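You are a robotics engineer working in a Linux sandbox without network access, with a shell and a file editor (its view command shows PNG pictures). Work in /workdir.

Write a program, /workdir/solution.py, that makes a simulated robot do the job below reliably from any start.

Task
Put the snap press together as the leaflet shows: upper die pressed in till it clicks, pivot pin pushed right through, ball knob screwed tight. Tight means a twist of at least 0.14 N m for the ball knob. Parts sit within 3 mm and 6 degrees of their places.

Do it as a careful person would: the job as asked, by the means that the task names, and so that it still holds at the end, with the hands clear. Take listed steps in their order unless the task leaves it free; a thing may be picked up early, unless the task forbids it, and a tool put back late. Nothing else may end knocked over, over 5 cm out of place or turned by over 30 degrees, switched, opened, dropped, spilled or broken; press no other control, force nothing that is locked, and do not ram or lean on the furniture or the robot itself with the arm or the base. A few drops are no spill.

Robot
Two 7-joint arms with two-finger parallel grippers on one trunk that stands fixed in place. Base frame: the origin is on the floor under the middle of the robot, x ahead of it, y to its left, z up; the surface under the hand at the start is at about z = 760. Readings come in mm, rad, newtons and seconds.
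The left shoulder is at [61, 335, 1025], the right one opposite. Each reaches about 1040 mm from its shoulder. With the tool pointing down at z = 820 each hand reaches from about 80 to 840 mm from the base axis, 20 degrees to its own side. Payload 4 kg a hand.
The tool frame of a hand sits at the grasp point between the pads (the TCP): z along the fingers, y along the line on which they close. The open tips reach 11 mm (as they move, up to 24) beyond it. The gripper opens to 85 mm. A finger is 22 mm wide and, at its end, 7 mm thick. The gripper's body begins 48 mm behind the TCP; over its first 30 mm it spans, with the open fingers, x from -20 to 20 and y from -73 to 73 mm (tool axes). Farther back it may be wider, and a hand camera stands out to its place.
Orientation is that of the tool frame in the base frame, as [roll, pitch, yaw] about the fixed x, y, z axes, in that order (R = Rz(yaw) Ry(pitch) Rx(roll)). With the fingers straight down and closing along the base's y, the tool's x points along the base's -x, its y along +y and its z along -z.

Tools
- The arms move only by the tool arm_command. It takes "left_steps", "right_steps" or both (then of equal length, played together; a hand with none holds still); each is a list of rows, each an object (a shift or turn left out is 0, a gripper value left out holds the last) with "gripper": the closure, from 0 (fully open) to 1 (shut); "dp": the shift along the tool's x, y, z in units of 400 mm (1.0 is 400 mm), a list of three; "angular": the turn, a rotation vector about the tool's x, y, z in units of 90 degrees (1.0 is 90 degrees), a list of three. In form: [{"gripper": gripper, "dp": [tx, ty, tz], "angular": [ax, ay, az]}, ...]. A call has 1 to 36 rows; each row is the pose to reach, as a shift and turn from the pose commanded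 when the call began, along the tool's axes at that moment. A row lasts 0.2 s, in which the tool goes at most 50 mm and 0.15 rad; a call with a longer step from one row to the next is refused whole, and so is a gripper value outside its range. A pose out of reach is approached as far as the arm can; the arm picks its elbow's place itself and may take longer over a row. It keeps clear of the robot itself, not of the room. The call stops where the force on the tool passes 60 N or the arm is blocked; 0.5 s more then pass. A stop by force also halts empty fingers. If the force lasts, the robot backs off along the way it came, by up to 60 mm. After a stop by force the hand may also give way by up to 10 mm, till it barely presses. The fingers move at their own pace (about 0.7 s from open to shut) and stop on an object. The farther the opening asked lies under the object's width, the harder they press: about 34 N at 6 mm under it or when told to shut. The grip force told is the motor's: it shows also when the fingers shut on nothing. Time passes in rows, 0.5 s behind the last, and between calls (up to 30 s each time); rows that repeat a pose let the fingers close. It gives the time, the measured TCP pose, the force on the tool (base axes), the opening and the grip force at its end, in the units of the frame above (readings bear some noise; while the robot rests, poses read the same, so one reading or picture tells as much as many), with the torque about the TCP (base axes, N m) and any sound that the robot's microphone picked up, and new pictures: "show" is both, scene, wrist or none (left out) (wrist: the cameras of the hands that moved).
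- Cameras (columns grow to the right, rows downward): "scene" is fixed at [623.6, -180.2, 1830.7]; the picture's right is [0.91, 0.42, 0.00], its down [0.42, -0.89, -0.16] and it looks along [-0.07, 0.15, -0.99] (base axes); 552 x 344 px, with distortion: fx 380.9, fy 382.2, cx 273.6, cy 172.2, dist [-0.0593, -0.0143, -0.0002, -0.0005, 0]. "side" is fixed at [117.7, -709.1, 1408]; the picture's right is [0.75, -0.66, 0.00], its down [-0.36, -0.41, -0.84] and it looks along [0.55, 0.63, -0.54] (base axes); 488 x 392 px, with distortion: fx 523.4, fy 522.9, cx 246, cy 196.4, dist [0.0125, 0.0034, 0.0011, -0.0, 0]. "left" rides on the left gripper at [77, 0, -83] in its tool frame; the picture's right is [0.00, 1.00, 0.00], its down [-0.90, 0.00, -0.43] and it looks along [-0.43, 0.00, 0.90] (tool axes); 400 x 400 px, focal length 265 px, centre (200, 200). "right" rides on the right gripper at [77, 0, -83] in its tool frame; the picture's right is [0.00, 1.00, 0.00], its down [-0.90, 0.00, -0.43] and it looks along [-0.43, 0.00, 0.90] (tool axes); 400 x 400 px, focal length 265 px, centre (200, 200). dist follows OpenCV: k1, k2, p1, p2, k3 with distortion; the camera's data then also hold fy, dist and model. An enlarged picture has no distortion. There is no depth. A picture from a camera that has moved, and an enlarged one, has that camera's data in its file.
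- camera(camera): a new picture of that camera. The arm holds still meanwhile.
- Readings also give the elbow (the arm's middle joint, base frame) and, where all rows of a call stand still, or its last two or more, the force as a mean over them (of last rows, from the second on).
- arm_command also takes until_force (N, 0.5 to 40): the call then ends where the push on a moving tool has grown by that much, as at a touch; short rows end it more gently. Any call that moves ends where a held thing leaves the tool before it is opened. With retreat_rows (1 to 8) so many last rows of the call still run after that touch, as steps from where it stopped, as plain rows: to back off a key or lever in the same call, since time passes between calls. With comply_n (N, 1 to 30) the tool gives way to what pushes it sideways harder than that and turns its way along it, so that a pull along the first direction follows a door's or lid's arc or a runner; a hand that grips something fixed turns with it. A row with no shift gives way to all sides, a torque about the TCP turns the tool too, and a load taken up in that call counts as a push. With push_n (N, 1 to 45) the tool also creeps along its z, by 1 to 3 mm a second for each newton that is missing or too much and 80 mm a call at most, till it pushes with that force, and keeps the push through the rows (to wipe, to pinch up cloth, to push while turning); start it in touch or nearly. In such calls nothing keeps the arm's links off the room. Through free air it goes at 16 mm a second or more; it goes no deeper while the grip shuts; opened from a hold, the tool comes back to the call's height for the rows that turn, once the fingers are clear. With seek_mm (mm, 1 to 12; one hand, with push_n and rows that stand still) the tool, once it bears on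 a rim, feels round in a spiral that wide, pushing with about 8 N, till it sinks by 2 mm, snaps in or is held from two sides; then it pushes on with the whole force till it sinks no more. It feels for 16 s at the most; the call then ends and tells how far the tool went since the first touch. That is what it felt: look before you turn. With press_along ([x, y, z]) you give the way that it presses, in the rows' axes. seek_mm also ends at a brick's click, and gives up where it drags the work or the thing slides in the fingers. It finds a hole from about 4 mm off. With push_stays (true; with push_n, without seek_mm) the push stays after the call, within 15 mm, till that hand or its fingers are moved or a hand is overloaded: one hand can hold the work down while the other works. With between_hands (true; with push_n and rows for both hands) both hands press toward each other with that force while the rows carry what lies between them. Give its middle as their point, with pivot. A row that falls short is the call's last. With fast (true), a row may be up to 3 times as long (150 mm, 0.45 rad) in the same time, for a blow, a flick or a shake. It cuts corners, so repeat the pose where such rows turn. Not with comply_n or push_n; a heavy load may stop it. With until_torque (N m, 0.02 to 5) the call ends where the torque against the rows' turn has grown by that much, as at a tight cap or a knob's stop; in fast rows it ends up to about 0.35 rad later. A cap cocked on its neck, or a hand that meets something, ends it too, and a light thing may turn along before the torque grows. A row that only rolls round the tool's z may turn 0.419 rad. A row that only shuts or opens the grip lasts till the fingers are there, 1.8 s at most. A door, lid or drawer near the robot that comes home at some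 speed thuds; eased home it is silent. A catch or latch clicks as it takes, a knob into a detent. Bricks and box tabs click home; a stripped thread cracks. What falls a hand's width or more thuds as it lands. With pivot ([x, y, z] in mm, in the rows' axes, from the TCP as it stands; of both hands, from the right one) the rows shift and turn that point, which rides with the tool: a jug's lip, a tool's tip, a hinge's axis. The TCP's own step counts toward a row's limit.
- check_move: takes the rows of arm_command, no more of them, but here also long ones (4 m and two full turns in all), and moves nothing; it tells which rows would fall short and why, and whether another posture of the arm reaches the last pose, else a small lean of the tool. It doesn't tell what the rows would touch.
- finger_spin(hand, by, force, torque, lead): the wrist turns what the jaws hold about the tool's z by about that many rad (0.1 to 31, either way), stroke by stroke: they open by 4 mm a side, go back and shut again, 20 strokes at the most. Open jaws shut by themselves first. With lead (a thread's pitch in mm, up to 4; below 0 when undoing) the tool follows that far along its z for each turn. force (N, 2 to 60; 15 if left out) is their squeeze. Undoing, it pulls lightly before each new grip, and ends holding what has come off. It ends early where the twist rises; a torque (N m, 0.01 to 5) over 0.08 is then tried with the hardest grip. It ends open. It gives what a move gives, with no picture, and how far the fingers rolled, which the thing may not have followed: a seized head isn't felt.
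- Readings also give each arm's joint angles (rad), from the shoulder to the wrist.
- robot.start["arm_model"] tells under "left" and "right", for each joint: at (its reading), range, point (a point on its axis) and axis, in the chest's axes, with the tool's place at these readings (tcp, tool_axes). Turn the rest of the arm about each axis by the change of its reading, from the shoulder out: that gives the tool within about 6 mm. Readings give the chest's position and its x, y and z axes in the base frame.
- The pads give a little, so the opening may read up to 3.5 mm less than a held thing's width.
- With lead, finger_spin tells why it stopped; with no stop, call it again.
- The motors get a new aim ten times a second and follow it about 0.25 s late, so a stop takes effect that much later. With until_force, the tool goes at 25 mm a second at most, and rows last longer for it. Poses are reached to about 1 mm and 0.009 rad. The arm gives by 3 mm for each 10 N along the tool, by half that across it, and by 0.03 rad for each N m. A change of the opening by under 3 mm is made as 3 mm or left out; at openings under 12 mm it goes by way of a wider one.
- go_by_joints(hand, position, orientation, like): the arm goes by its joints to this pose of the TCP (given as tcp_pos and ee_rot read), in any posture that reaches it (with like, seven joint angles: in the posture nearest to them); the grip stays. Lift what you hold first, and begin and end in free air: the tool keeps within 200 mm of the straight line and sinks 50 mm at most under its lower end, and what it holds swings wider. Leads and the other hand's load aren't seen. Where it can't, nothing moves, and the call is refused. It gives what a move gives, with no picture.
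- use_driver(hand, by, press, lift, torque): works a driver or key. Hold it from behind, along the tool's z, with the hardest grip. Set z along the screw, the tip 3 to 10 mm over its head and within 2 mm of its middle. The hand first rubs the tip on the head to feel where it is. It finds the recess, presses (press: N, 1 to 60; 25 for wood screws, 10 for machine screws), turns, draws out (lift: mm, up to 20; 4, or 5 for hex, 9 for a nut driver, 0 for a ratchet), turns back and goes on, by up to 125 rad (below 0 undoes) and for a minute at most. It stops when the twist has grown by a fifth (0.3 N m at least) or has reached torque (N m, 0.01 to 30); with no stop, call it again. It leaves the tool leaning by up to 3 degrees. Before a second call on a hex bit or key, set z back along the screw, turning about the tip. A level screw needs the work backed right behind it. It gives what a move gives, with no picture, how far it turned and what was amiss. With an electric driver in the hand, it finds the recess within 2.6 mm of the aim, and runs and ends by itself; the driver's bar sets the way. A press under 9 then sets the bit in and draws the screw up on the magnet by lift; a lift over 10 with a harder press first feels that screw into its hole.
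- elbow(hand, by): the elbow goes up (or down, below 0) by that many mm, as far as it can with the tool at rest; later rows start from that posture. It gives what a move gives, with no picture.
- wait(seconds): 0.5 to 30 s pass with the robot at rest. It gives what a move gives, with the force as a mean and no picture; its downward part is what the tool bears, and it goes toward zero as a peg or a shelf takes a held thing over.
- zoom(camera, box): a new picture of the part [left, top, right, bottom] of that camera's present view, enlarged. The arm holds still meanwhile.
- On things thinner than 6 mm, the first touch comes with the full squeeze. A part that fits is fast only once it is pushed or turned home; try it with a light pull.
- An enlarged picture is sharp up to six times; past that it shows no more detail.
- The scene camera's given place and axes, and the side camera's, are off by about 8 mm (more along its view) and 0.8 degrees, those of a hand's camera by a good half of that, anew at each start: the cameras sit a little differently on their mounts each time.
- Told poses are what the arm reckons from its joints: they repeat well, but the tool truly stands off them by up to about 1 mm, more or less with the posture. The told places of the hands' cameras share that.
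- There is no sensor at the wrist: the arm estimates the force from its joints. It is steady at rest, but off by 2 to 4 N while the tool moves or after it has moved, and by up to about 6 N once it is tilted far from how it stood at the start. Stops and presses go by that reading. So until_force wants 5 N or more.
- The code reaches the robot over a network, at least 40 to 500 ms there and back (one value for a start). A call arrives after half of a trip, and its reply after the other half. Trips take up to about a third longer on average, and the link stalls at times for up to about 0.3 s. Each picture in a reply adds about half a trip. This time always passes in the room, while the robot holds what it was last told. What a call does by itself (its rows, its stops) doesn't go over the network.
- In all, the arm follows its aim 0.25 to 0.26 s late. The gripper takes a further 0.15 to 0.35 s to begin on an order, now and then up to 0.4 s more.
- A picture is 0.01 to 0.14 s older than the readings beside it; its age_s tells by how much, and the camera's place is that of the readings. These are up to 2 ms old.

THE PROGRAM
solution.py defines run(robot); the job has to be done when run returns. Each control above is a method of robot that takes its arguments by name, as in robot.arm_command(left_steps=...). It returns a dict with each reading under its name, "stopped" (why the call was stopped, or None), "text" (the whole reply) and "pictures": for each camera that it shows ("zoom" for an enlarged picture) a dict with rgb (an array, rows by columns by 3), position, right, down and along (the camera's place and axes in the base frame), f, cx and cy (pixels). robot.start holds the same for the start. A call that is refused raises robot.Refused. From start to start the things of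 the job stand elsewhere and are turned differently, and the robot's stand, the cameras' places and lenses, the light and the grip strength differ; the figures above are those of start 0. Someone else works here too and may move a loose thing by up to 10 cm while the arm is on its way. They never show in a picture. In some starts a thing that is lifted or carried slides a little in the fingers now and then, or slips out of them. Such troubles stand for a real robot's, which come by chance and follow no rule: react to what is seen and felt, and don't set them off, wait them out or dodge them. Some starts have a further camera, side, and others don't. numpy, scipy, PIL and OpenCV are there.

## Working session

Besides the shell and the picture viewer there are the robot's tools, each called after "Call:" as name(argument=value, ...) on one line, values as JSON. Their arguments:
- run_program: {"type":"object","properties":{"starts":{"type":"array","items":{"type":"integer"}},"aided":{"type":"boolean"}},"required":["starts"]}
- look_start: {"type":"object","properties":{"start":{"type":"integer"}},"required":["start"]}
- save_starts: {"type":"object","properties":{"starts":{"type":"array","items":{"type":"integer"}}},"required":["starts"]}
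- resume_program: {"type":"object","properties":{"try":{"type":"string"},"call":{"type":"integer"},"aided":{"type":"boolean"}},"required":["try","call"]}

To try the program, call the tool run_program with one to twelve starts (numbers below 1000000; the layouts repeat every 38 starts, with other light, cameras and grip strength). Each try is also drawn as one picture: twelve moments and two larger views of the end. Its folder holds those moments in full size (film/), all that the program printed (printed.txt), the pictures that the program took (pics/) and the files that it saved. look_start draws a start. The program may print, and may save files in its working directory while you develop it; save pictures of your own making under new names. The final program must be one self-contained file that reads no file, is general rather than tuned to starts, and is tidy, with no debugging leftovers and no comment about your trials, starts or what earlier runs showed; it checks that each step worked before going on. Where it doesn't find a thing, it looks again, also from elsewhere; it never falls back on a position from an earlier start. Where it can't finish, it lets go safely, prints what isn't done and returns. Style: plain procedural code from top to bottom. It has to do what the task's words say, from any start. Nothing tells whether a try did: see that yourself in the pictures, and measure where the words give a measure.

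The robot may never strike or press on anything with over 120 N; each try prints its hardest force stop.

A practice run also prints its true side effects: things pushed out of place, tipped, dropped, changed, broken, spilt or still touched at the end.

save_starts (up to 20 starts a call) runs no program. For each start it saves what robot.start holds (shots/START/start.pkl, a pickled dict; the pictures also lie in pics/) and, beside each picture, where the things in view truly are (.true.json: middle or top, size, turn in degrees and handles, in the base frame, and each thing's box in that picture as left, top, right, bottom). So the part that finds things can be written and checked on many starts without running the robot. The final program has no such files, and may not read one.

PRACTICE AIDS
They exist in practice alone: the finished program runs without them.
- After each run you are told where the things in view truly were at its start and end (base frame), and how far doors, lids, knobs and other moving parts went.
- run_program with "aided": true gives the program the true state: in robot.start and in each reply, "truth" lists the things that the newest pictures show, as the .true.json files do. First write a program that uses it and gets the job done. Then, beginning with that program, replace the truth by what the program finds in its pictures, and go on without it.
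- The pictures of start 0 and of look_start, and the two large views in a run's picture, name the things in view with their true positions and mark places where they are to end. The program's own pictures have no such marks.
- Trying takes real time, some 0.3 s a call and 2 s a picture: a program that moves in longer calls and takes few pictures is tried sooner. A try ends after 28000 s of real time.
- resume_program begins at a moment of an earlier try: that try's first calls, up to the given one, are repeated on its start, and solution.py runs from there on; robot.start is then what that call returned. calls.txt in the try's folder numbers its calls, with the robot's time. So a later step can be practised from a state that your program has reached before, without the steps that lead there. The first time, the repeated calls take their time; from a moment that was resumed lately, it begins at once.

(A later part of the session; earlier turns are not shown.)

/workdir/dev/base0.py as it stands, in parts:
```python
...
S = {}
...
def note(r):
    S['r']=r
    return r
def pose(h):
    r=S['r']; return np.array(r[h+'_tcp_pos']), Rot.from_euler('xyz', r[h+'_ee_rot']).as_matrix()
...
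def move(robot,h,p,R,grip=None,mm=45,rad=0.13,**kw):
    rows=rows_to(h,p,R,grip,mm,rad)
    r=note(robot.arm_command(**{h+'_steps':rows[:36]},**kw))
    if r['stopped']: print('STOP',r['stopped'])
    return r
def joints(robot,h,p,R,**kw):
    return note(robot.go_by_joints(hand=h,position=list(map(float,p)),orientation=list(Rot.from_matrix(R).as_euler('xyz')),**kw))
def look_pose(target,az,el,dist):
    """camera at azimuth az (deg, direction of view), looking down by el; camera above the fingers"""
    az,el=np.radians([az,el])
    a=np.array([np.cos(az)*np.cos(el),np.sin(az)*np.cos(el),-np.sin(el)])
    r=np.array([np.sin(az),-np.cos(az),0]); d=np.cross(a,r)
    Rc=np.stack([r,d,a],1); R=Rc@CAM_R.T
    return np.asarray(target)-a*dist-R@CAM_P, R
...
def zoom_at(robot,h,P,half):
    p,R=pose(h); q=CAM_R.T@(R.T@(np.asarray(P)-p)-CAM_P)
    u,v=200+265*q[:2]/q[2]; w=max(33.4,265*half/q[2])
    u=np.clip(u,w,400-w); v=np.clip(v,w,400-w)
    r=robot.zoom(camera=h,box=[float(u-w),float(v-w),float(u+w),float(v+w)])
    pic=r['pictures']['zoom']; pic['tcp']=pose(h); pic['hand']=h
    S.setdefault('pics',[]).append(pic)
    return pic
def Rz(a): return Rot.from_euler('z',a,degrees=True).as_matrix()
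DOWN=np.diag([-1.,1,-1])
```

Call:
run_program(starts=[0])

```text
start 0: the program crashed; ended at 17 s after 3 calls; force stops 0; side effects: none; picture: runs/005_start0/film.png
truly, at the start (base frame, mm): snap press frame middle [634.0, -166.0, 872.0], turned 126.0 degrees; lower die middle [656.0, 89.0, 775.0], turned 101.0 degrees; return spring middle [482.0, -17.0, 776.0], turned -118.0 degrees; square ram middle [718.0, 97.0, 812.0], turned -108.0 degrees; press lever middle [468.0, -221.0, 785.0], turned -88.0 degrees; pivot pin middle [651.0, -334.0, 778.0], turned -131.0 degrees; upper die middle [579.0, 84.0, 772.0], turned -133.0 degrees; ball knob middle [690.0, 11.0, 804.0], turned -108.0 degrees; lever rest middle [469.0, -238.0, 768.0], turned -88.0 degrees; die rack middle [704.0, 54.0, 779.0], turned -108.0 degrees; pin cradle middle [657.0, -340.0, 769.0], turned -131.0 degrees
truly, at the end (base frame, mm): snap press frame middle [634.0, -166.0, 872.0], turned 126.0 degrees; lower die middle [656.0, 89.0, 775.0], turned 101.0 degrees; return spring middle [482.0, -17.0, 776.0], turned -118.0 degrees; square ram middle [718.0, 97.0, 812.0], turned -108.0 degrees; press lever middle [468.0, -221.0, 785.0], turned -88.0 degrees; pivot pin middle [651.0, -334.0, 778.0], turned -131.0 degrees; upper die middle [579.0, 84.0, 772.0], turned -133.0 degrees; ball knob middle [690.0, 11.0, 804.0], turned -108.0 degrees; lever rest middle [469.0, -238.0, 768.0], turned -88.0 degrees; pin cradle middle [657.0, -340.0, 769.0], turned -131.0 degrees; die rack middle [704.0, 54.0, 779.0], turned -108.0 degrees; snap press leaflet middle [910.0, -50.0, 893.0], turned -108.0 degrees
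time_s: 17.2
left_tcp_pos: [330.3, 330.7, 1119.9]
left_ee_rot: [-3.141, 0.0, -3.141]
left_ft_force: [-0.6, 1.3, -1.7]
left_wrist_torque: [-0.15, -0.07, 0.06]
left_opening: 85.2
left_finger_force: 0.1
left_joint angles: [0.555, -0.134, 0.478, 1.731, 0.061, 1.529, 3.06]
left_elbow: [18.0, 363.0, 1442.1]
right_tcp_pos: [559.6, -199.7, 1079.5]
right_ee_rot: [-3.14, -0.381, -2.286]
right_ft_force: [0.2, 0.3, -0.9]
right_wrist_torque: [0.01, 0.07, -0.07]
right_opening: 85.2
right_finger_force: 0.0
right_joint angles: [0.44, 0.808, 0.278, 0.607, 0.03, 2.054, -2.491]
right_elbow: [338.1, -205.1, 1314.3]
chest position: [-0.1, 0.1, 1024.7]
chest axes: [[1.0, 0.0, 0.0], [0.0, 1.0, 0.0], [0.0, 0.0, 1.0]]
Traceback (most recent call last):
  File "solution.py", line 64, in run
    side_zoom(robot,p-z*130,230,tag)
    ~~~~~~~~~^^^^^^^^^^^^^^^^^^^^^^^
  File "solution.py", line 51, in side_zoom
    r=robot.zoom(camera='side',box=[float(u-w),float(v-w*0.8),float(u+w),float(v+w*0.8)])
Refused: -97.07439005162962 is not a number from 0 to 392
```

```bash
cd /workdir; cat > dev/e2.py <<'EOF'
def run(robot):
    note(robot.start)
    c=np.array([450,-250,1150.])
    move(robot,'right',[450,-250,1100],DOWN)
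    p,R=look_pose(c,-90,0,520)
    joints(robot,'left',p,R)
    for tag in ('x','y'):
        move(robot,'right',[450,-250,1100],(Rz(-90) if tag=='x' else Rz(0))@DOWN,grip=0)
        print(S['r']['text'])
        z=zoom_at(robot,'left',c+[0,0,110],210); z['other']=pose('right')
        for g in (0,0.5,0.75,1):
            r=note(robot.arm_command(right_steps=[dict(gripper=g)]*3)); print(g,r['right_opening'],r['right_finger_force'])
            z=zoom_at(robot,'left',c+[0,0,-10],90); z['other']=pose('right')
            if tag=='x': robot.camera(camera='right')
    pickle.dump(S['pics'],open('pics.pkl','wb'))
EOF
cat dev/base0.py dev/e2.py > solution.py
```

```text
(no output)
```

Call:
run_program(starts=[0], aided=true)

```text
start 0: the program crashed; ended at 1 s after 2 calls; force stops 0; side effects: none; picture: runs/006_start0/film.png
truly, at the start (base frame, mm): snap press frame middle [634.0, -166.0, 872.0], turned 126.0 degrees; lower die middle [656.0, 89.0, 775.0], turned 101.0 degrees; return spring middle [482.0, -17.0, 776.0], turned -118.0 degrees; square ram middle [718.0, 97.0, 812.0], turned -108.0 degrees; press lever middle [468.0, -221.0, 785.0], turned -88.0 degrees; pivot pin middle [651.0, -334.0, 778.0], turned -131.0 degrees; upper die middle [579.0, 84.0, 772.0], turned -133.0 degrees; ball knob middle [690.0, 11.0, 804.0], turned -108.0 degrees; lever rest middle [469.0, -238.0, 768.0], turned -88.0 degrees; die rack middle [704.0, 54.0, 779.0], turned -108.0 degrees; pin cradle middle [657.0, -340.0, 769.0], turned -131.0 degrees
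truly, at the end (base frame, mm): snap press frame middle [634.0, -166.0, 872.0], turned 126.0 degrees; lower die middle [656.0, 89.0, 775.0], turned 101.0 degrees; return spring middle [482.0, -17.0, 776.0], turned -118.0 degrees; square ram middle [718.0, 97.0, 812.0], turned -108.0 degrees; press lever middle [468.0, -221.0, 785.0], turned -88.0 degrees; pivot pin middle [651.0, -334.0, 778.0], turned -131.0 degrees; upper die middle [579.0, 84.0, 772.0], turned -133.0 degrees; ball knob middle [690.0, 11.0, 804.0], turned -108.0 degrees; lever rest middle [469.0, -238.0, 768.0], turned -88.0 degrees; pin cradle middle [657.0, -340.0, 769.0], turned -131.0 degrees; die rack middle [704.0, 54.0, 779.0], turned -108.0 degrees
Traceback (most recent call last):
  File "solution.py", line 53, in run
    joints(robot,'left',p,R)
    ~~~~~~^^^^^^^^^^^^^^^^^^
  File "solution.py", line 27, in joints
    return note(robot.go_by_joints(hand=h,position=list(map(float,p)),orientation=list(Rot.from_matrix(R).as_euler('xyz')),**kw))
                ~~~~~~~~~~~~~~~~~~^^^^^^^^^^^^^^^^^^^^^^^^^^^^^^^^^^^^^^^^^^^^^^^^^^^^^^^^^^^^^^^^^^^^^^^^^^^^^^^^^^^^^^^^^^^^^^
Refused: it found no way there; nothing moved
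```

```bash
cd /workdir; python3 - <<'EOF'
s=open('dev/base0.py').read()
s=s.replace("def look_pose(target,az,el,dist):","def look_pose(target,az,el,dist,roll=0):").replace("Rc=np.stack([r,d,a],1); R=","Rc=np.stack([r,d,a],1)@Rz(roll); R=")
open('dev/base0.py','w').write(s)
s=open('dev/e2.py').read()
s=s.replace("""    p,R=look_pose(c,-90,0,520)
    joints(robot,'left',p,R)
""","""    for az,roll in ((-90,180),(-90,90),(-90,-90),(-70,180),(-70,90),(-70,-90),(-70,0)):
        p,R=look_pose(c,az,0,420,roll)
        try:
            joints(robot,'left',p,R); print(az,roll); break
        except robot.Refused as e: print(az,roll,e)
""").replace("(Rz(-90) if tag=='x' else Rz(0))@DOWN","(Rz(az) if tag=='x' else Rz(az+90))@DOWN")
open('dev/e2.py','w').write(s)
EOF
cat dev/base0.py dev/e2.py > solution.py
```

```text
(no output)
```

Call:
run_program(starts=[0], aided=true)

```text
start 0: the program ran to its end; ended at 33 s after 26 calls; force stops 0; side effects: none; picture: runs/007_start0/film.png
truly, at the start (base frame, mm): snap press frame middle [634.0, -166.0, 872.0], turned 126.0 degrees; lower die middle [656.0, 89.0, 775.0], turned 101.0 degrees; return spring middle [482.0, -17.0, 776.0], turned -118.0 degrees; square ram middle [718.0, 97.0, 812.0], turned -108.0 degrees; press lever middle [468.0, -221.0, 785.0], turned -88.0 degrees; pivot pin middle [651.0, -334.0, 778.0], turned -131.0 degrees; upper die middle [579.0, 84.0, 772.0], turned -133.0 degrees; ball knob middle [690.0, 11.0, 804.0], turned -108.0 degrees; lever rest middle [469.0, -238.0, 768.0], turned -88.0 degrees; die rack middle [704.0, 54.0, 779.0], turned -108.0 degrees; pin cradle middle [657.0, -340.0, 769.0], turned -131.0 degrees
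truly, at the end (base frame, mm): snap press frame middle [634.0, -166.0, 872.0], turned 126.0 degrees; lower die middle [656.0, 89.0, 775.0], turned 101.0 degrees; return spring middle [482.0, -17.0, 776.0], turned -118.0 degrees; square ram middle [718.0, 97.0, 812.0], turned -108.0 degrees; press lever middle [468.0, -221.0, 785.0], turned -88.0 degrees; pivot pin middle [651.0, -334.0, 778.0], turned -131.0 degrees; upper die middle [579.0, 84.0, 772.0], turned -133.0 degrees; ball knob middle [690.0, 11.0, 804.0], turned -108.0 degrees; lever rest middle [469.0, -238.0, 768.0], turned -88.0 degrees; pin cradle middle [657.0, -340.0, 769.0], turned -131.0 degrees
-90 180
time_s: 15.6
left_tcp_pos: [449.8, 62.2, 1184.3]
left_ee_rot: [-3.135, 1.124, 1.573]
left_ft_force: [0.4, 2.5, 1.0]
left_wrist_torque: [-0.16, -0.12, 0.12]
left_opening: 85.2
left_finger_force: 0.1
left_joint angles: [-0.077, 0.241, -0.056, 1.709, -1.129, 1.429, -1.222]
left_elbow: [159.1, 343.1, 1434.1]
right_tcp_pos: [450.1, -249.5, 1099.6]
right_ee_rot: [-3.14, 0.002, 1.566]
right_ft_force: [0.3, 1.3, -0.3]
right_wrist_torque: [-0.18, 0.14, 0.16]
right_opening: 85.2
right_finger_force: 0.0
right_joint angles: [-0.487, 0.339, -0.981, 1.429, 0.281, 1.522, 1.084]
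right_elbow: [175.1, -400.0, 1422.9]
right joints allow a turn about the tool's z of: [4.363, -2.618]
chest position: [-0.2, 0.1, 1024.7]
chest axes: [[1.0, 0.0, 0.0001], [0.0, 1.0, 0.0], [-0.0001, 0.0, 1.0]]
0 85.2 0.2
0.5 42.4 0.0
0.75 21.6 0.1
1 0.0 27.1
time_s: 26.4
left_tcp_pos: [450.0, 62.2, 1184.3]
left_ee_rot: [-3.135, 1.124, 1.573]
left_ft_force: [0.2, 1.6, 1.6]
left_wrist_torque: [-0.04, -0.28, 0.16]
left_opening: 85.2
left_finger_force: 0.2
left_joint angles: [-0.077, 0.241, -0.056, 1.709, -1.129, 1.429, -1.222]
left_elbow: [159.1, 343.1, 1434.1]
right_tcp_pos: [450.1, -250.3, 1100.5]
right_ee_rot: [3.137, 0.002, -3.138]
right_ft_force: [-0.3, 0.0, 0.0]
right_wrist_torque: [0.05, 0.0, 0.19]
right_opening: 85.2
right_finger_force: 0.1
right_joint angles: [-0.653, 0.541, -1.445, 1.428, 0.536, 1.625, 2.407]
right_elbow: [221.0, -467.0, 1389.1]
right joints allow a turn about the tool's z of: [5.934, -1.047]
chest position: [0.0, -0.0, 1024.7]
chest axes: [[1.0, 0.0, -0.0001], [0.0, 1.0, 0.0001], [0.0001, -0.0001, 1.0]]
0 85.2 0.1
0.5 42.4 0.0
0.75 21.2 0.0
1 0.0 25.3
```

```bash
cd /workdir; cat > dev/rect.py <<'EOF'
import numpy as np, cv2
def proj(pic,P):
    q=(np.atleast_2d(P)-np.array(pic['position']))@np.array([pic['right'],pic['down'],pic['along']]).T
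    return np.stack([pic['cx']+pic['f']*q[:,0]/q[:,2],pic['cy']+pic['f']*q[:,1]/q[:,2]],1)
def rect(pic,o,ex,ey,xr,yr,s,grid=10,gain=1.0,off=0.5):
    """plane o+x*ex+y*ey, y up"""
    xs=np.arange(xr[0],xr[1],1/s); ys=np.arange(yr[1],yr[0],-1/s)
    X,Y=np.meshgrid(xs,ys); uv=proj(pic,np.asarray(o)+X.reshape(-1,1)*ex+Y.reshape(-1,1)*ey).astype(np.float32)-off
    im=cv2.remap(np.ascontiguousarray(pic['rgb'][...,::-1]),uv[:,0].reshape(X.shape),uv[:,1].reshape(X.shape),cv2.INTER_CUBIC)
    im=(255*(im/255.)**(1/gain)).astype(np.uint8)
    ov=im.copy()
    if grid:
      for x in np.arange(np.ceil(xr[0]/grid)*grid,xr[1],grid):
        u=int(round((x-xr[0])*s)); cv2.line(ov,(u,0),(u,len(ys)),(255,255,0),1); 
        if round(x/grid)%2==0: cv2.putText(im,'%d'%x,(u-8,12),0,0.4,(0,255,255),1);cv2.putText(ov,'%d'%x,(u-8,12),0,0.4,(0,255,255),1)
      for y in np.arange(np.ceil(yr[0]/grid)*grid,yr[1],grid):
        v=int(round((yr[1]-y)*s)); cv2.line(ov,(0,v),(len(xs),v),(255,255,0),1)
        if round(y/grid)%2==0: cv2.putText(im,'%d'%y,(0,v+4),0,0.4,(0,255,255),1);cv2.putText(ov,'%d'%y,(0,v+4),0,0.4,(0,255,255),1)
    return cv2.addWeighted(im,0.75,ov,0.25,0)
def tile(ims,cols):
    h=max(i.shape[0] for i in ims); w=max(i.shape[1] for i in ims)
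    ims=[np.pad(i,((0,h-i.shape[0]),(0,w-i.shape[1]),(0,0))) for i in ims]
    while len(ims)%cols: ims.append(np.zeros_like(ims[0]))
    return np.vstack([np.hstack(ims[i:i+cols]) for i in range(0,len(ims),cols)])
EOF
python3 - <<'EOF'
import pickle,sys; sys.path.insert(0,'dev')
from rect import *
P=pickle.load(open('runs/007_start0/pics.pkl','rb'))
ims=[]
for i in (0,5):
    p,R=P[i]['other']; ims.append(rect(P[i],p,R[:,1] if i<5 else R[:,0],-R[:,2],(-130,130),(-40,370),2.0,gain=1.8))
top=tile(ims,2)
ims=[]
for i in (1,3,4,6,8,9):
    p,R=P[i]['other']; ims.append(rect(P[i],p,R[:,1] if i<5 else R[:,0],-R[:,2],(-85,85),(-35,115),3.0,gain=1.8))
cv2.imwrite('pics/m.png',top); cv2.imwrite('pics/m2.png',tile(ims,3))
EOF
```

```text
(no output)
```

View /workdir/pics/m.png

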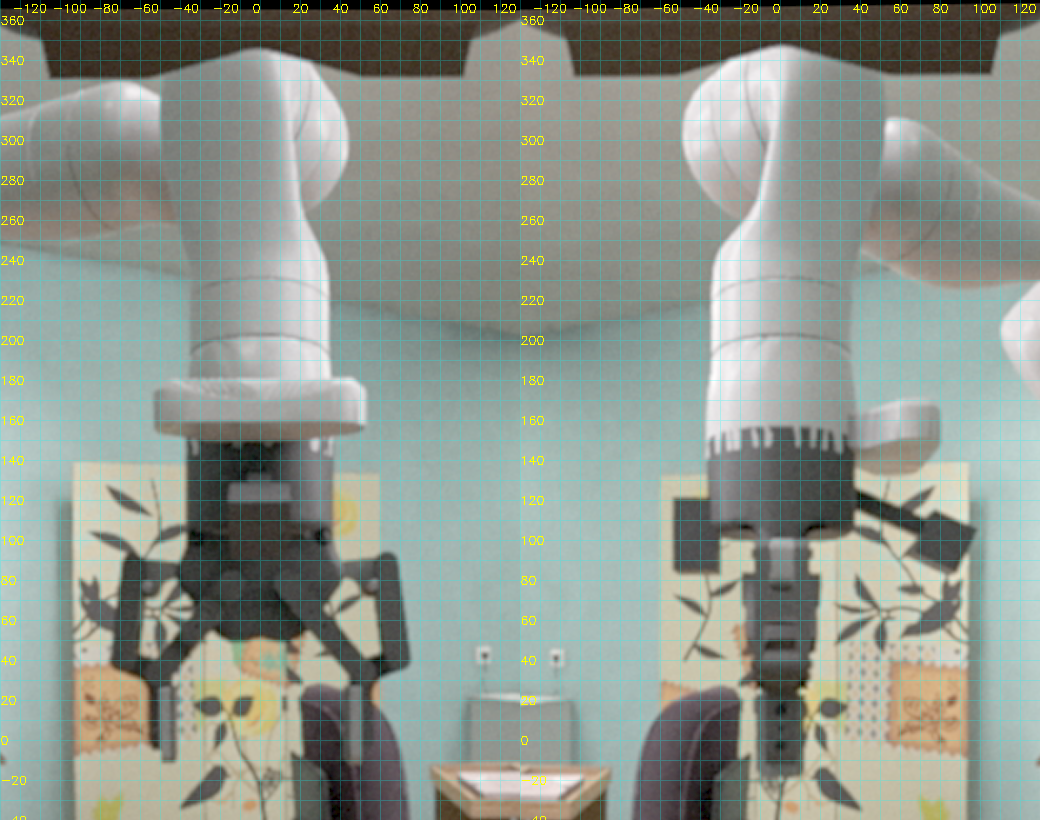

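View /workdir/pics/m2.png

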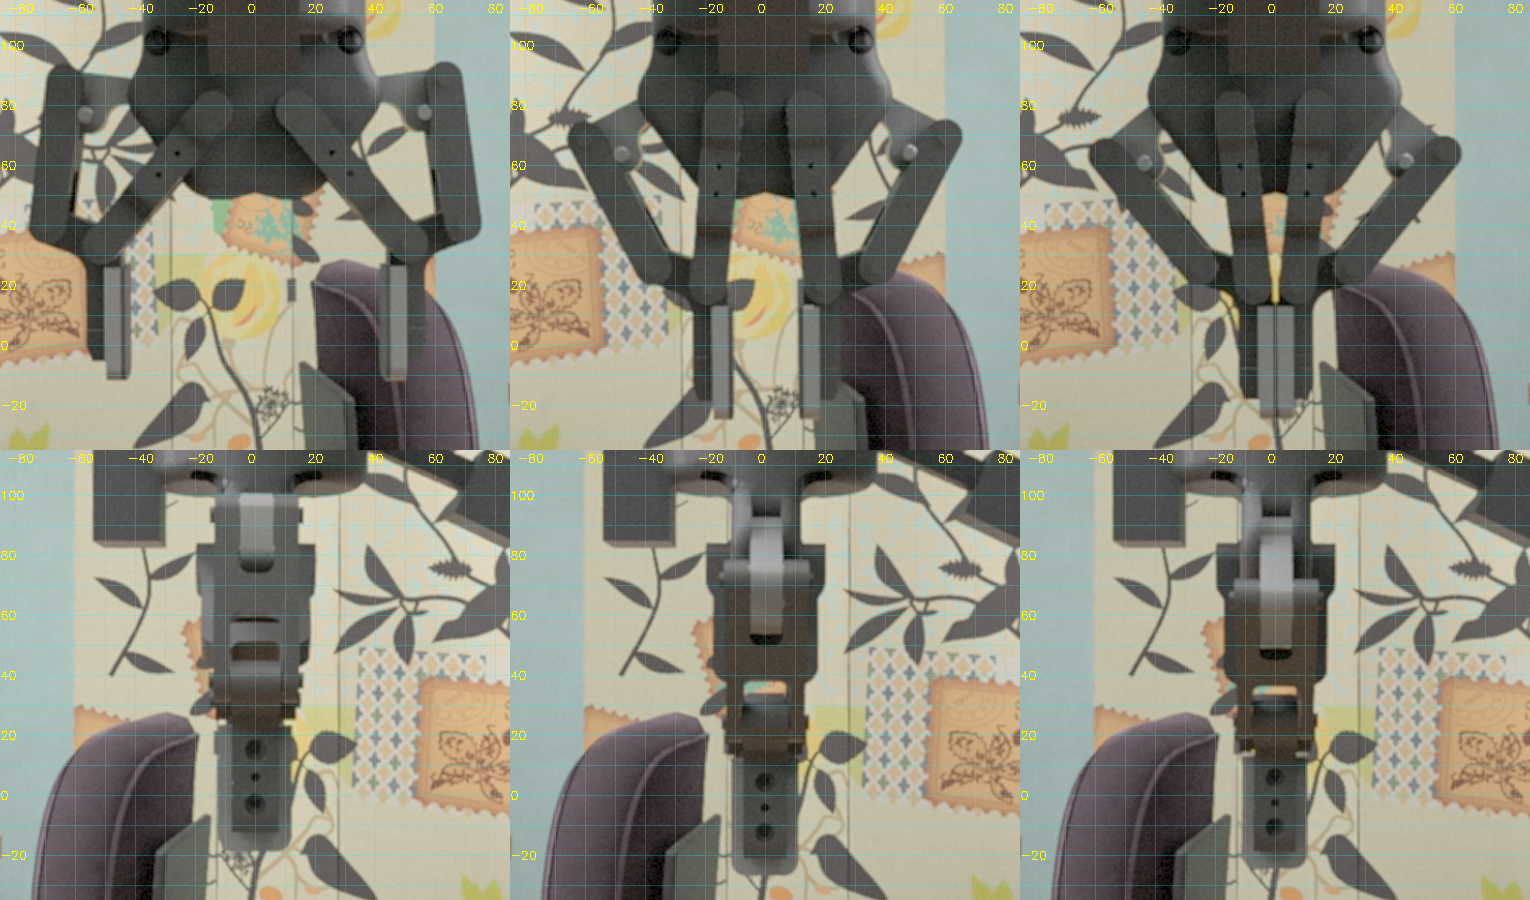

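```bash
cd /workdir
cat > dev/e3.py <<'EOF'
def view(robot,h,target,az,el,dist,rolls=(180,)):
    for roll in rolls:
        p,R=look_pose(target,az,el,dist,roll)
        p0,R0=pose(h)
        if p0[2]<1140: move(robot,h,[p0[0],p0[1],1150],R0)
        try: joints(robot,h,[p[0],p[1],max(1150,p[2])],R)
        except robot.Refused as e: print(az,el,roll,e); continue
        move(robot,h,p,R); note(robot.wait(seconds=0.5))
        print(h,az,el,roll,np.round(pose(h)[0]-p,1),S['r'][h+'_joint angles'])
        return True
    return False
def run(robot):
    note(robot.start)
    T={t['name']:t for t in robot.start['truth']}
    c=np.array(T['snap press frame']['centre']); yaw=T['snap press frame']['yaw']
    L=lambda x,y,z: np.array([c[0],c[1],760])+Rz(yaw)@[x,y,z]
    def frame_pics(h):
        zoom_at(robot,h,c,150)
        for P in (L(-30,0,45),L(-30,0,140),L(60,0,200)): zoom_at(robot,h,P,55)
    move(robot,'left',[330,380,1150],DOWN)
    for az,el,d in ((36,8,380),(36,40,350),(85,20,350),(-5,20,350),(36,75,380),(-54,70,380)):
        if view(robot,'right',c,az,el,d,(180,) if el<60 else (0,)): frame_pics('right')
    for name,az,el,d,half in (('press lever',2,12,260,125),('press lever',2,85,330,125),('pivot pin',49,20,250,35),('pivot pin',30,85,330,35)):
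        P=np.array(T[name]['centre'])
        if view(robot,'right',P,az,el,d,(180,) if el<60 else (0,)):
            zoom_at(robot,'right',P,half)
            if 'lever' in name:
                for s in (-80,0,80): zoom_at(robot,'right',P+Rz(T[name]['yaw'])@[s,0,0],40)
    p0,R0=pose('right'); move(robot,'right',[p0[0],p0[1],1200],R0); joints(robot,'right',[330,-380,1150],DOWN)
    if view(robot,'left',c,-54,20,380): frame_pics('left')
    for az,el,d in ((-18,12,290),(-60,12,290),(-18,80,330)):
        if view(robot,'left',[620,60,780],az,el,d,(180,) if el<60 else (0,)):
            for name in ('lower die','upper die','return spring','ball knob','square ram','die rack'):
                zoom_at(robot,'left',T[name]['centre'],max(T[name]['size'])*0.6)
    pickle.dump(S['pics'],open('pics.pkl','wb'))
EOF
cat dev/base0.py dev/e3.py > solution.py
```

```text
(no output)
```

Call:
run_program(starts=[0], aided=true)

```text
start 0: the program ran to its end; ended at 182 s after 114 calls; force stops 0; side effects: none; picture: runs/008_start0/film.png
truly, at the start (base frame, mm): snap press frame middle [634.0, -166.0, 872.0], turned 126.0 degrees; lower die middle [656.0, 89.0, 775.0], turned 101.0 degrees; return spring middle [482.0, -17.0, 776.0], turned -118.0 degrees; square ram middle [718.0, 97.0, 812.0], turned -108.0 degrees; press lever middle [468.0, -221.0, 785.0], turned -88.0 degrees; pivot pin middle [651.0, -334.0, 778.0], turned -131.0 degrees; upper die middle [579.0, 84.0, 772.0], turned -133.0 degrees; ball knob middle [690.0, 11.0, 804.0], turned -108.0 degrees; lever rest middle [469.0, -238.0, 768.0], turned -88.0 degrees; die rack middle [704.0, 54.0, 779.0], turned -108.0 degrees; pin cradle middle [657.0, -340.0, 769.0], turned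 -131.0 degrees
truly, at the end (base frame, mm): snap press frame middle [634.0, -166.0, 872.0], turned 126.0 degrees; lower die middle [656.0, 89.0, 775.0], turned 101.0 degrees; return spring middle [482.0, -17.0, 776.0], turned -118.0 degrees; square ram middle [718.0, 97.0, 812.0], turned -108.0 degrees; press lever middle [468.0, -221.0, 785.0], turned -88.0 degrees; pivot pin middle [651.0, -334.0, 778.0], turned -131.0 degrees; upper die middle [579.0, 84.0, 772.0], turned -133.0 degrees; ball knob middle [690.0, 11.0, 804.0], turned -108.0 degrees; die rack middle [704.0, 54.0, 779.0], turned -108.0 degrees; lever rest middle [469.0, -238.0, 768.0], turned -88.0 degrees; snap press leaflet middle [910.0, -50.0, 893.0], turned -108.0 degrees
right 36 8 180 [ 0.9 -0.5 18.5] [-1.698, 0.789, -1.44, 2.536, -2.042, 0.105, 0.035]
right 36 40 180 [-0.4 -0.4 -0.4] [-0.188, 0.106, -0.183, 1.819, -0.295, 0.888, -2.351]
right 85 20 180 [ 0.3  0.1 -0. ] [-0.716, 0.881, -0.572, 1.098, -0.328, 1.433, -1.295]
right -5 20 180 [-0.3  0.1  0.2] [0.417, 0.129, -0.581, 2.309, 1.285, 0.77, 1.068]
right 36 75 0 [-0.3 -0.1  0.5] [-0.314, 0.068, -0.288, 1.773, -0.557, 0.794, 0.948]
right -54 70 0 [-0.8  0.4  0.1] [-2.025, -0.744, -2.461, 0.937, 0.356, 1.548, -1.532]
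right 2 12 180 [-9.00e-01 -2.00e-01  2.06e+02] [0.813, -0.443, -0.281, 2.532, 1.005, 0.796, 1.428]
right 2 85 0 [ 0.2 -0.7 -0.3] [-0.909, -0.232, -1.124, 2.229, -0.194, 0.492, -0.077]
right 49 20 180 [-0.7  0.9  0.1] [-0.564, 0.719, 0.077, 1.841, -1.161, 0.929, -0.759]
right 30 85 0 [-0.2  0.   0.2] [-0.869, 0.524, -0.911, 1.7, 0.159, 0.658, 0.539]
left -54 20 180 [0.4 0.5 0.6] [-0.426, 1.285, -1.981, 2.065, 1.681, 1.232, 2.297]
left -18 12 180 [ 0.3 -1.2 71.4] [-0.178, 1.009, -1.504, 2.531, 2.1, 1.534, 0.963]
left -60 12 180 [-1.4  0.3  0.4] [-0.827, 0.939, -0.848, 2.124, 1.789, -0.243, 2.686]
left -18 80 0 [ 0.2 -0.2  0.3] [-1.724, -0.796, -1.562, 1.878, 1.838, -0.922, -2.238]
```

```bash
cd /workdir; python3 - <<'EOF'
import pickle,sys; sys.path.insert(0,'dev')
from rect import *
P=pickle.load(open('runs/008_start0/pics.pkl','rb')); print(len(P))
def t(ids,s=1):
    ims=[]
    for i in ids:
        im=P[i]['rgb'][...,::-1].copy()
        if P[i]['down'][2]>0: im=im[::-1,::-1].copy()
        cv2.putText(im,str(i),(3,18),0,0.6,(0,255,255),2); ims.append(cv2.resize(im,None,fx=s,fy=s,interpolation=cv2.INTER_AREA))
    return ims
cv2.imwrite('pics/m.png',tile(t(list(range(24))+[34,35,36,37],0.7),7))
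cv2.imwrite('pics/m2.png',tile(t(list(range(24,34))+list(range(38,56)),0.7),7))
EOF
```

```text
56
```

View /workdir/pics/m.png

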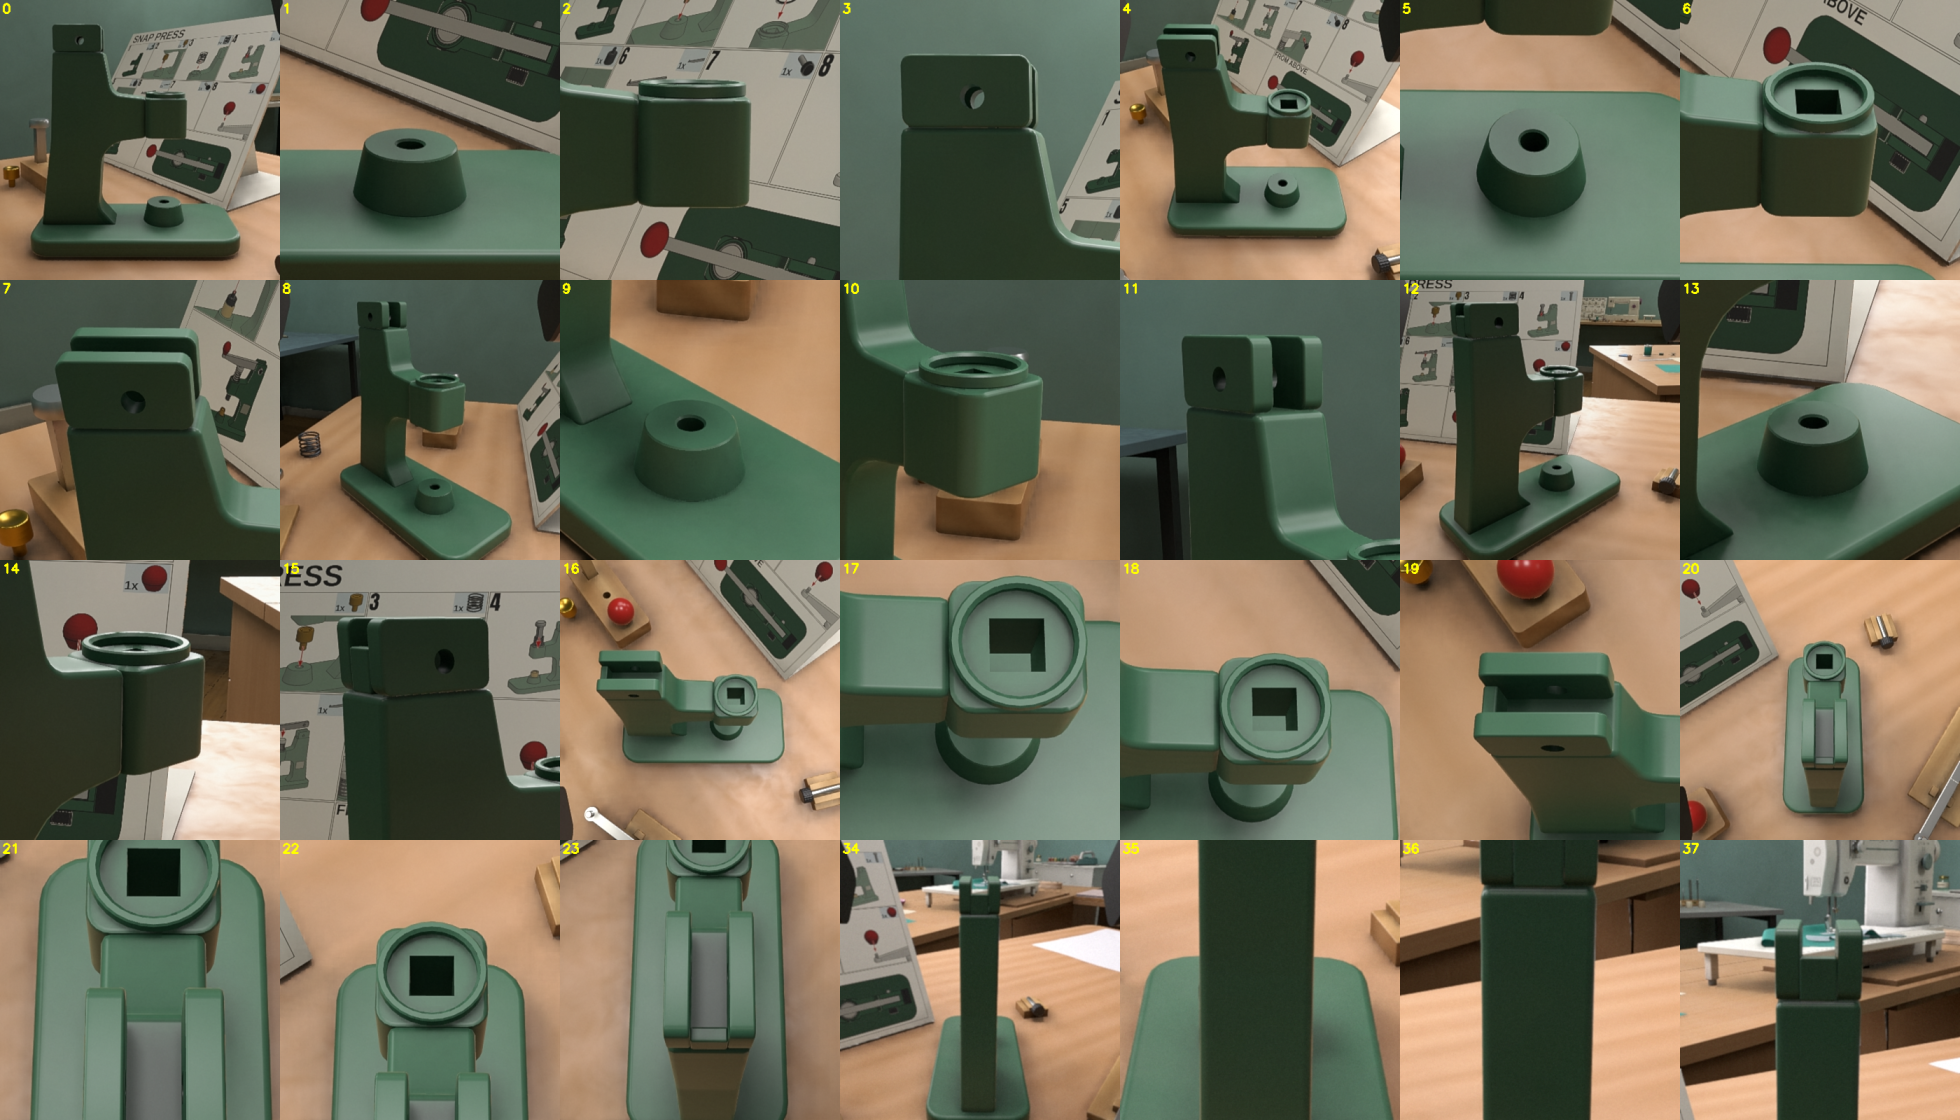

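View /workdir/pics/m2.png

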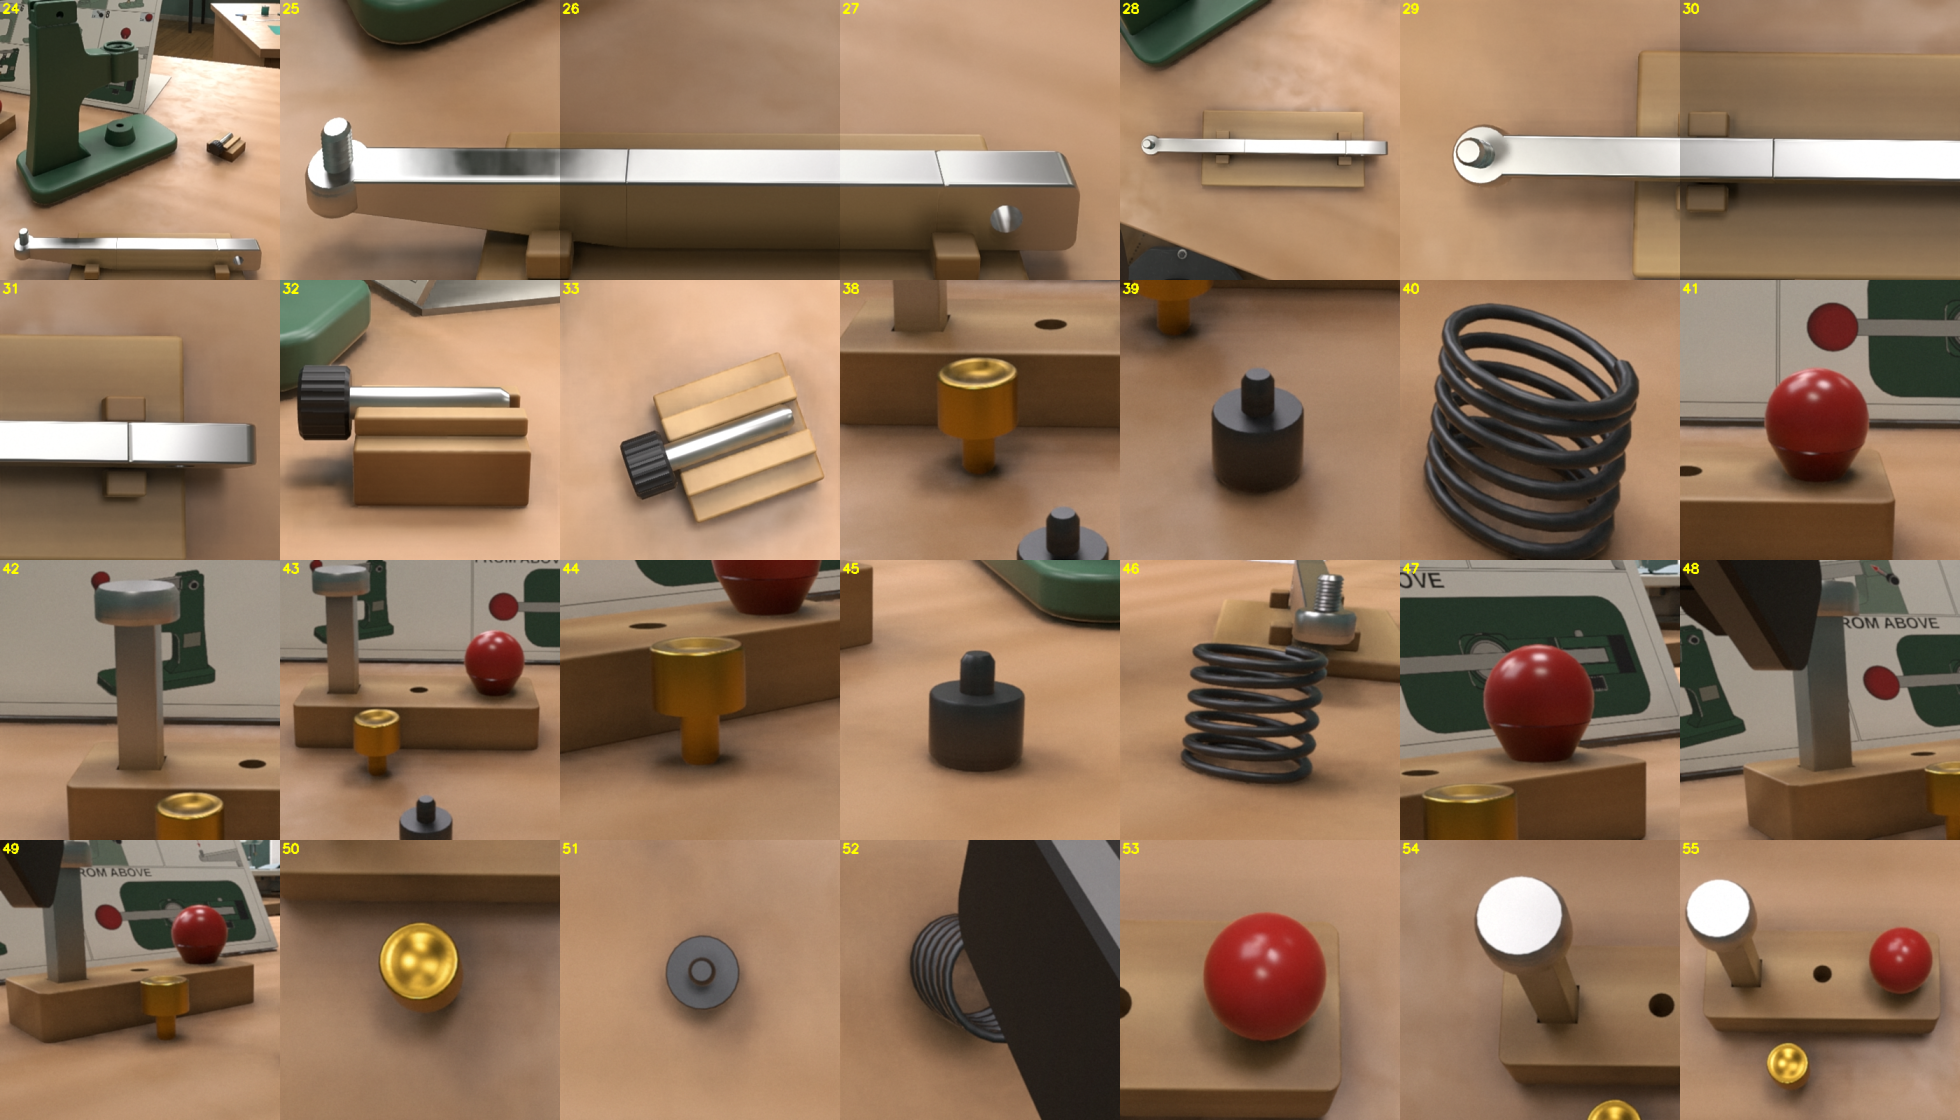

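```bash
cd /workdir; python3 - <<'EOF'
import pickle,sys; sys.path.insert(0,'dev')
from rect import *
from scipy.spatial.transform import Rotation as Rot
P=pickle.load(open('runs/008_start0/pics.pkl','rb'))
R=Rot.from_euler('z',126,degrees=True).as_matrix(); o=np.array([634,-166,760.])
a=rect(P[0],o+R[:,1]*17,R[:,0],R[:,2],(-115,115),(-10,235),4,gain=1.8)
b=rect(P[16],o+R[:,2]*22,R[:,0],R[:,1],(-115,115),(-60,60),4,gain=1.2)
c=rect(P[17],o+R[:,2]*156,R[:,0],R[:,1],(-65,10),(-30,30),6,gain=1.2)
d=rect(P[23],o+R[:,2]*223,R[:,0],R[:,1],(25,100),(-30,30),6,gain=1.2)
cv2.imwrite('pics/m.png',tile([a,tile([b,np.hstack([c,d])],1)],2))
EOF
```

```text
(no output)
```

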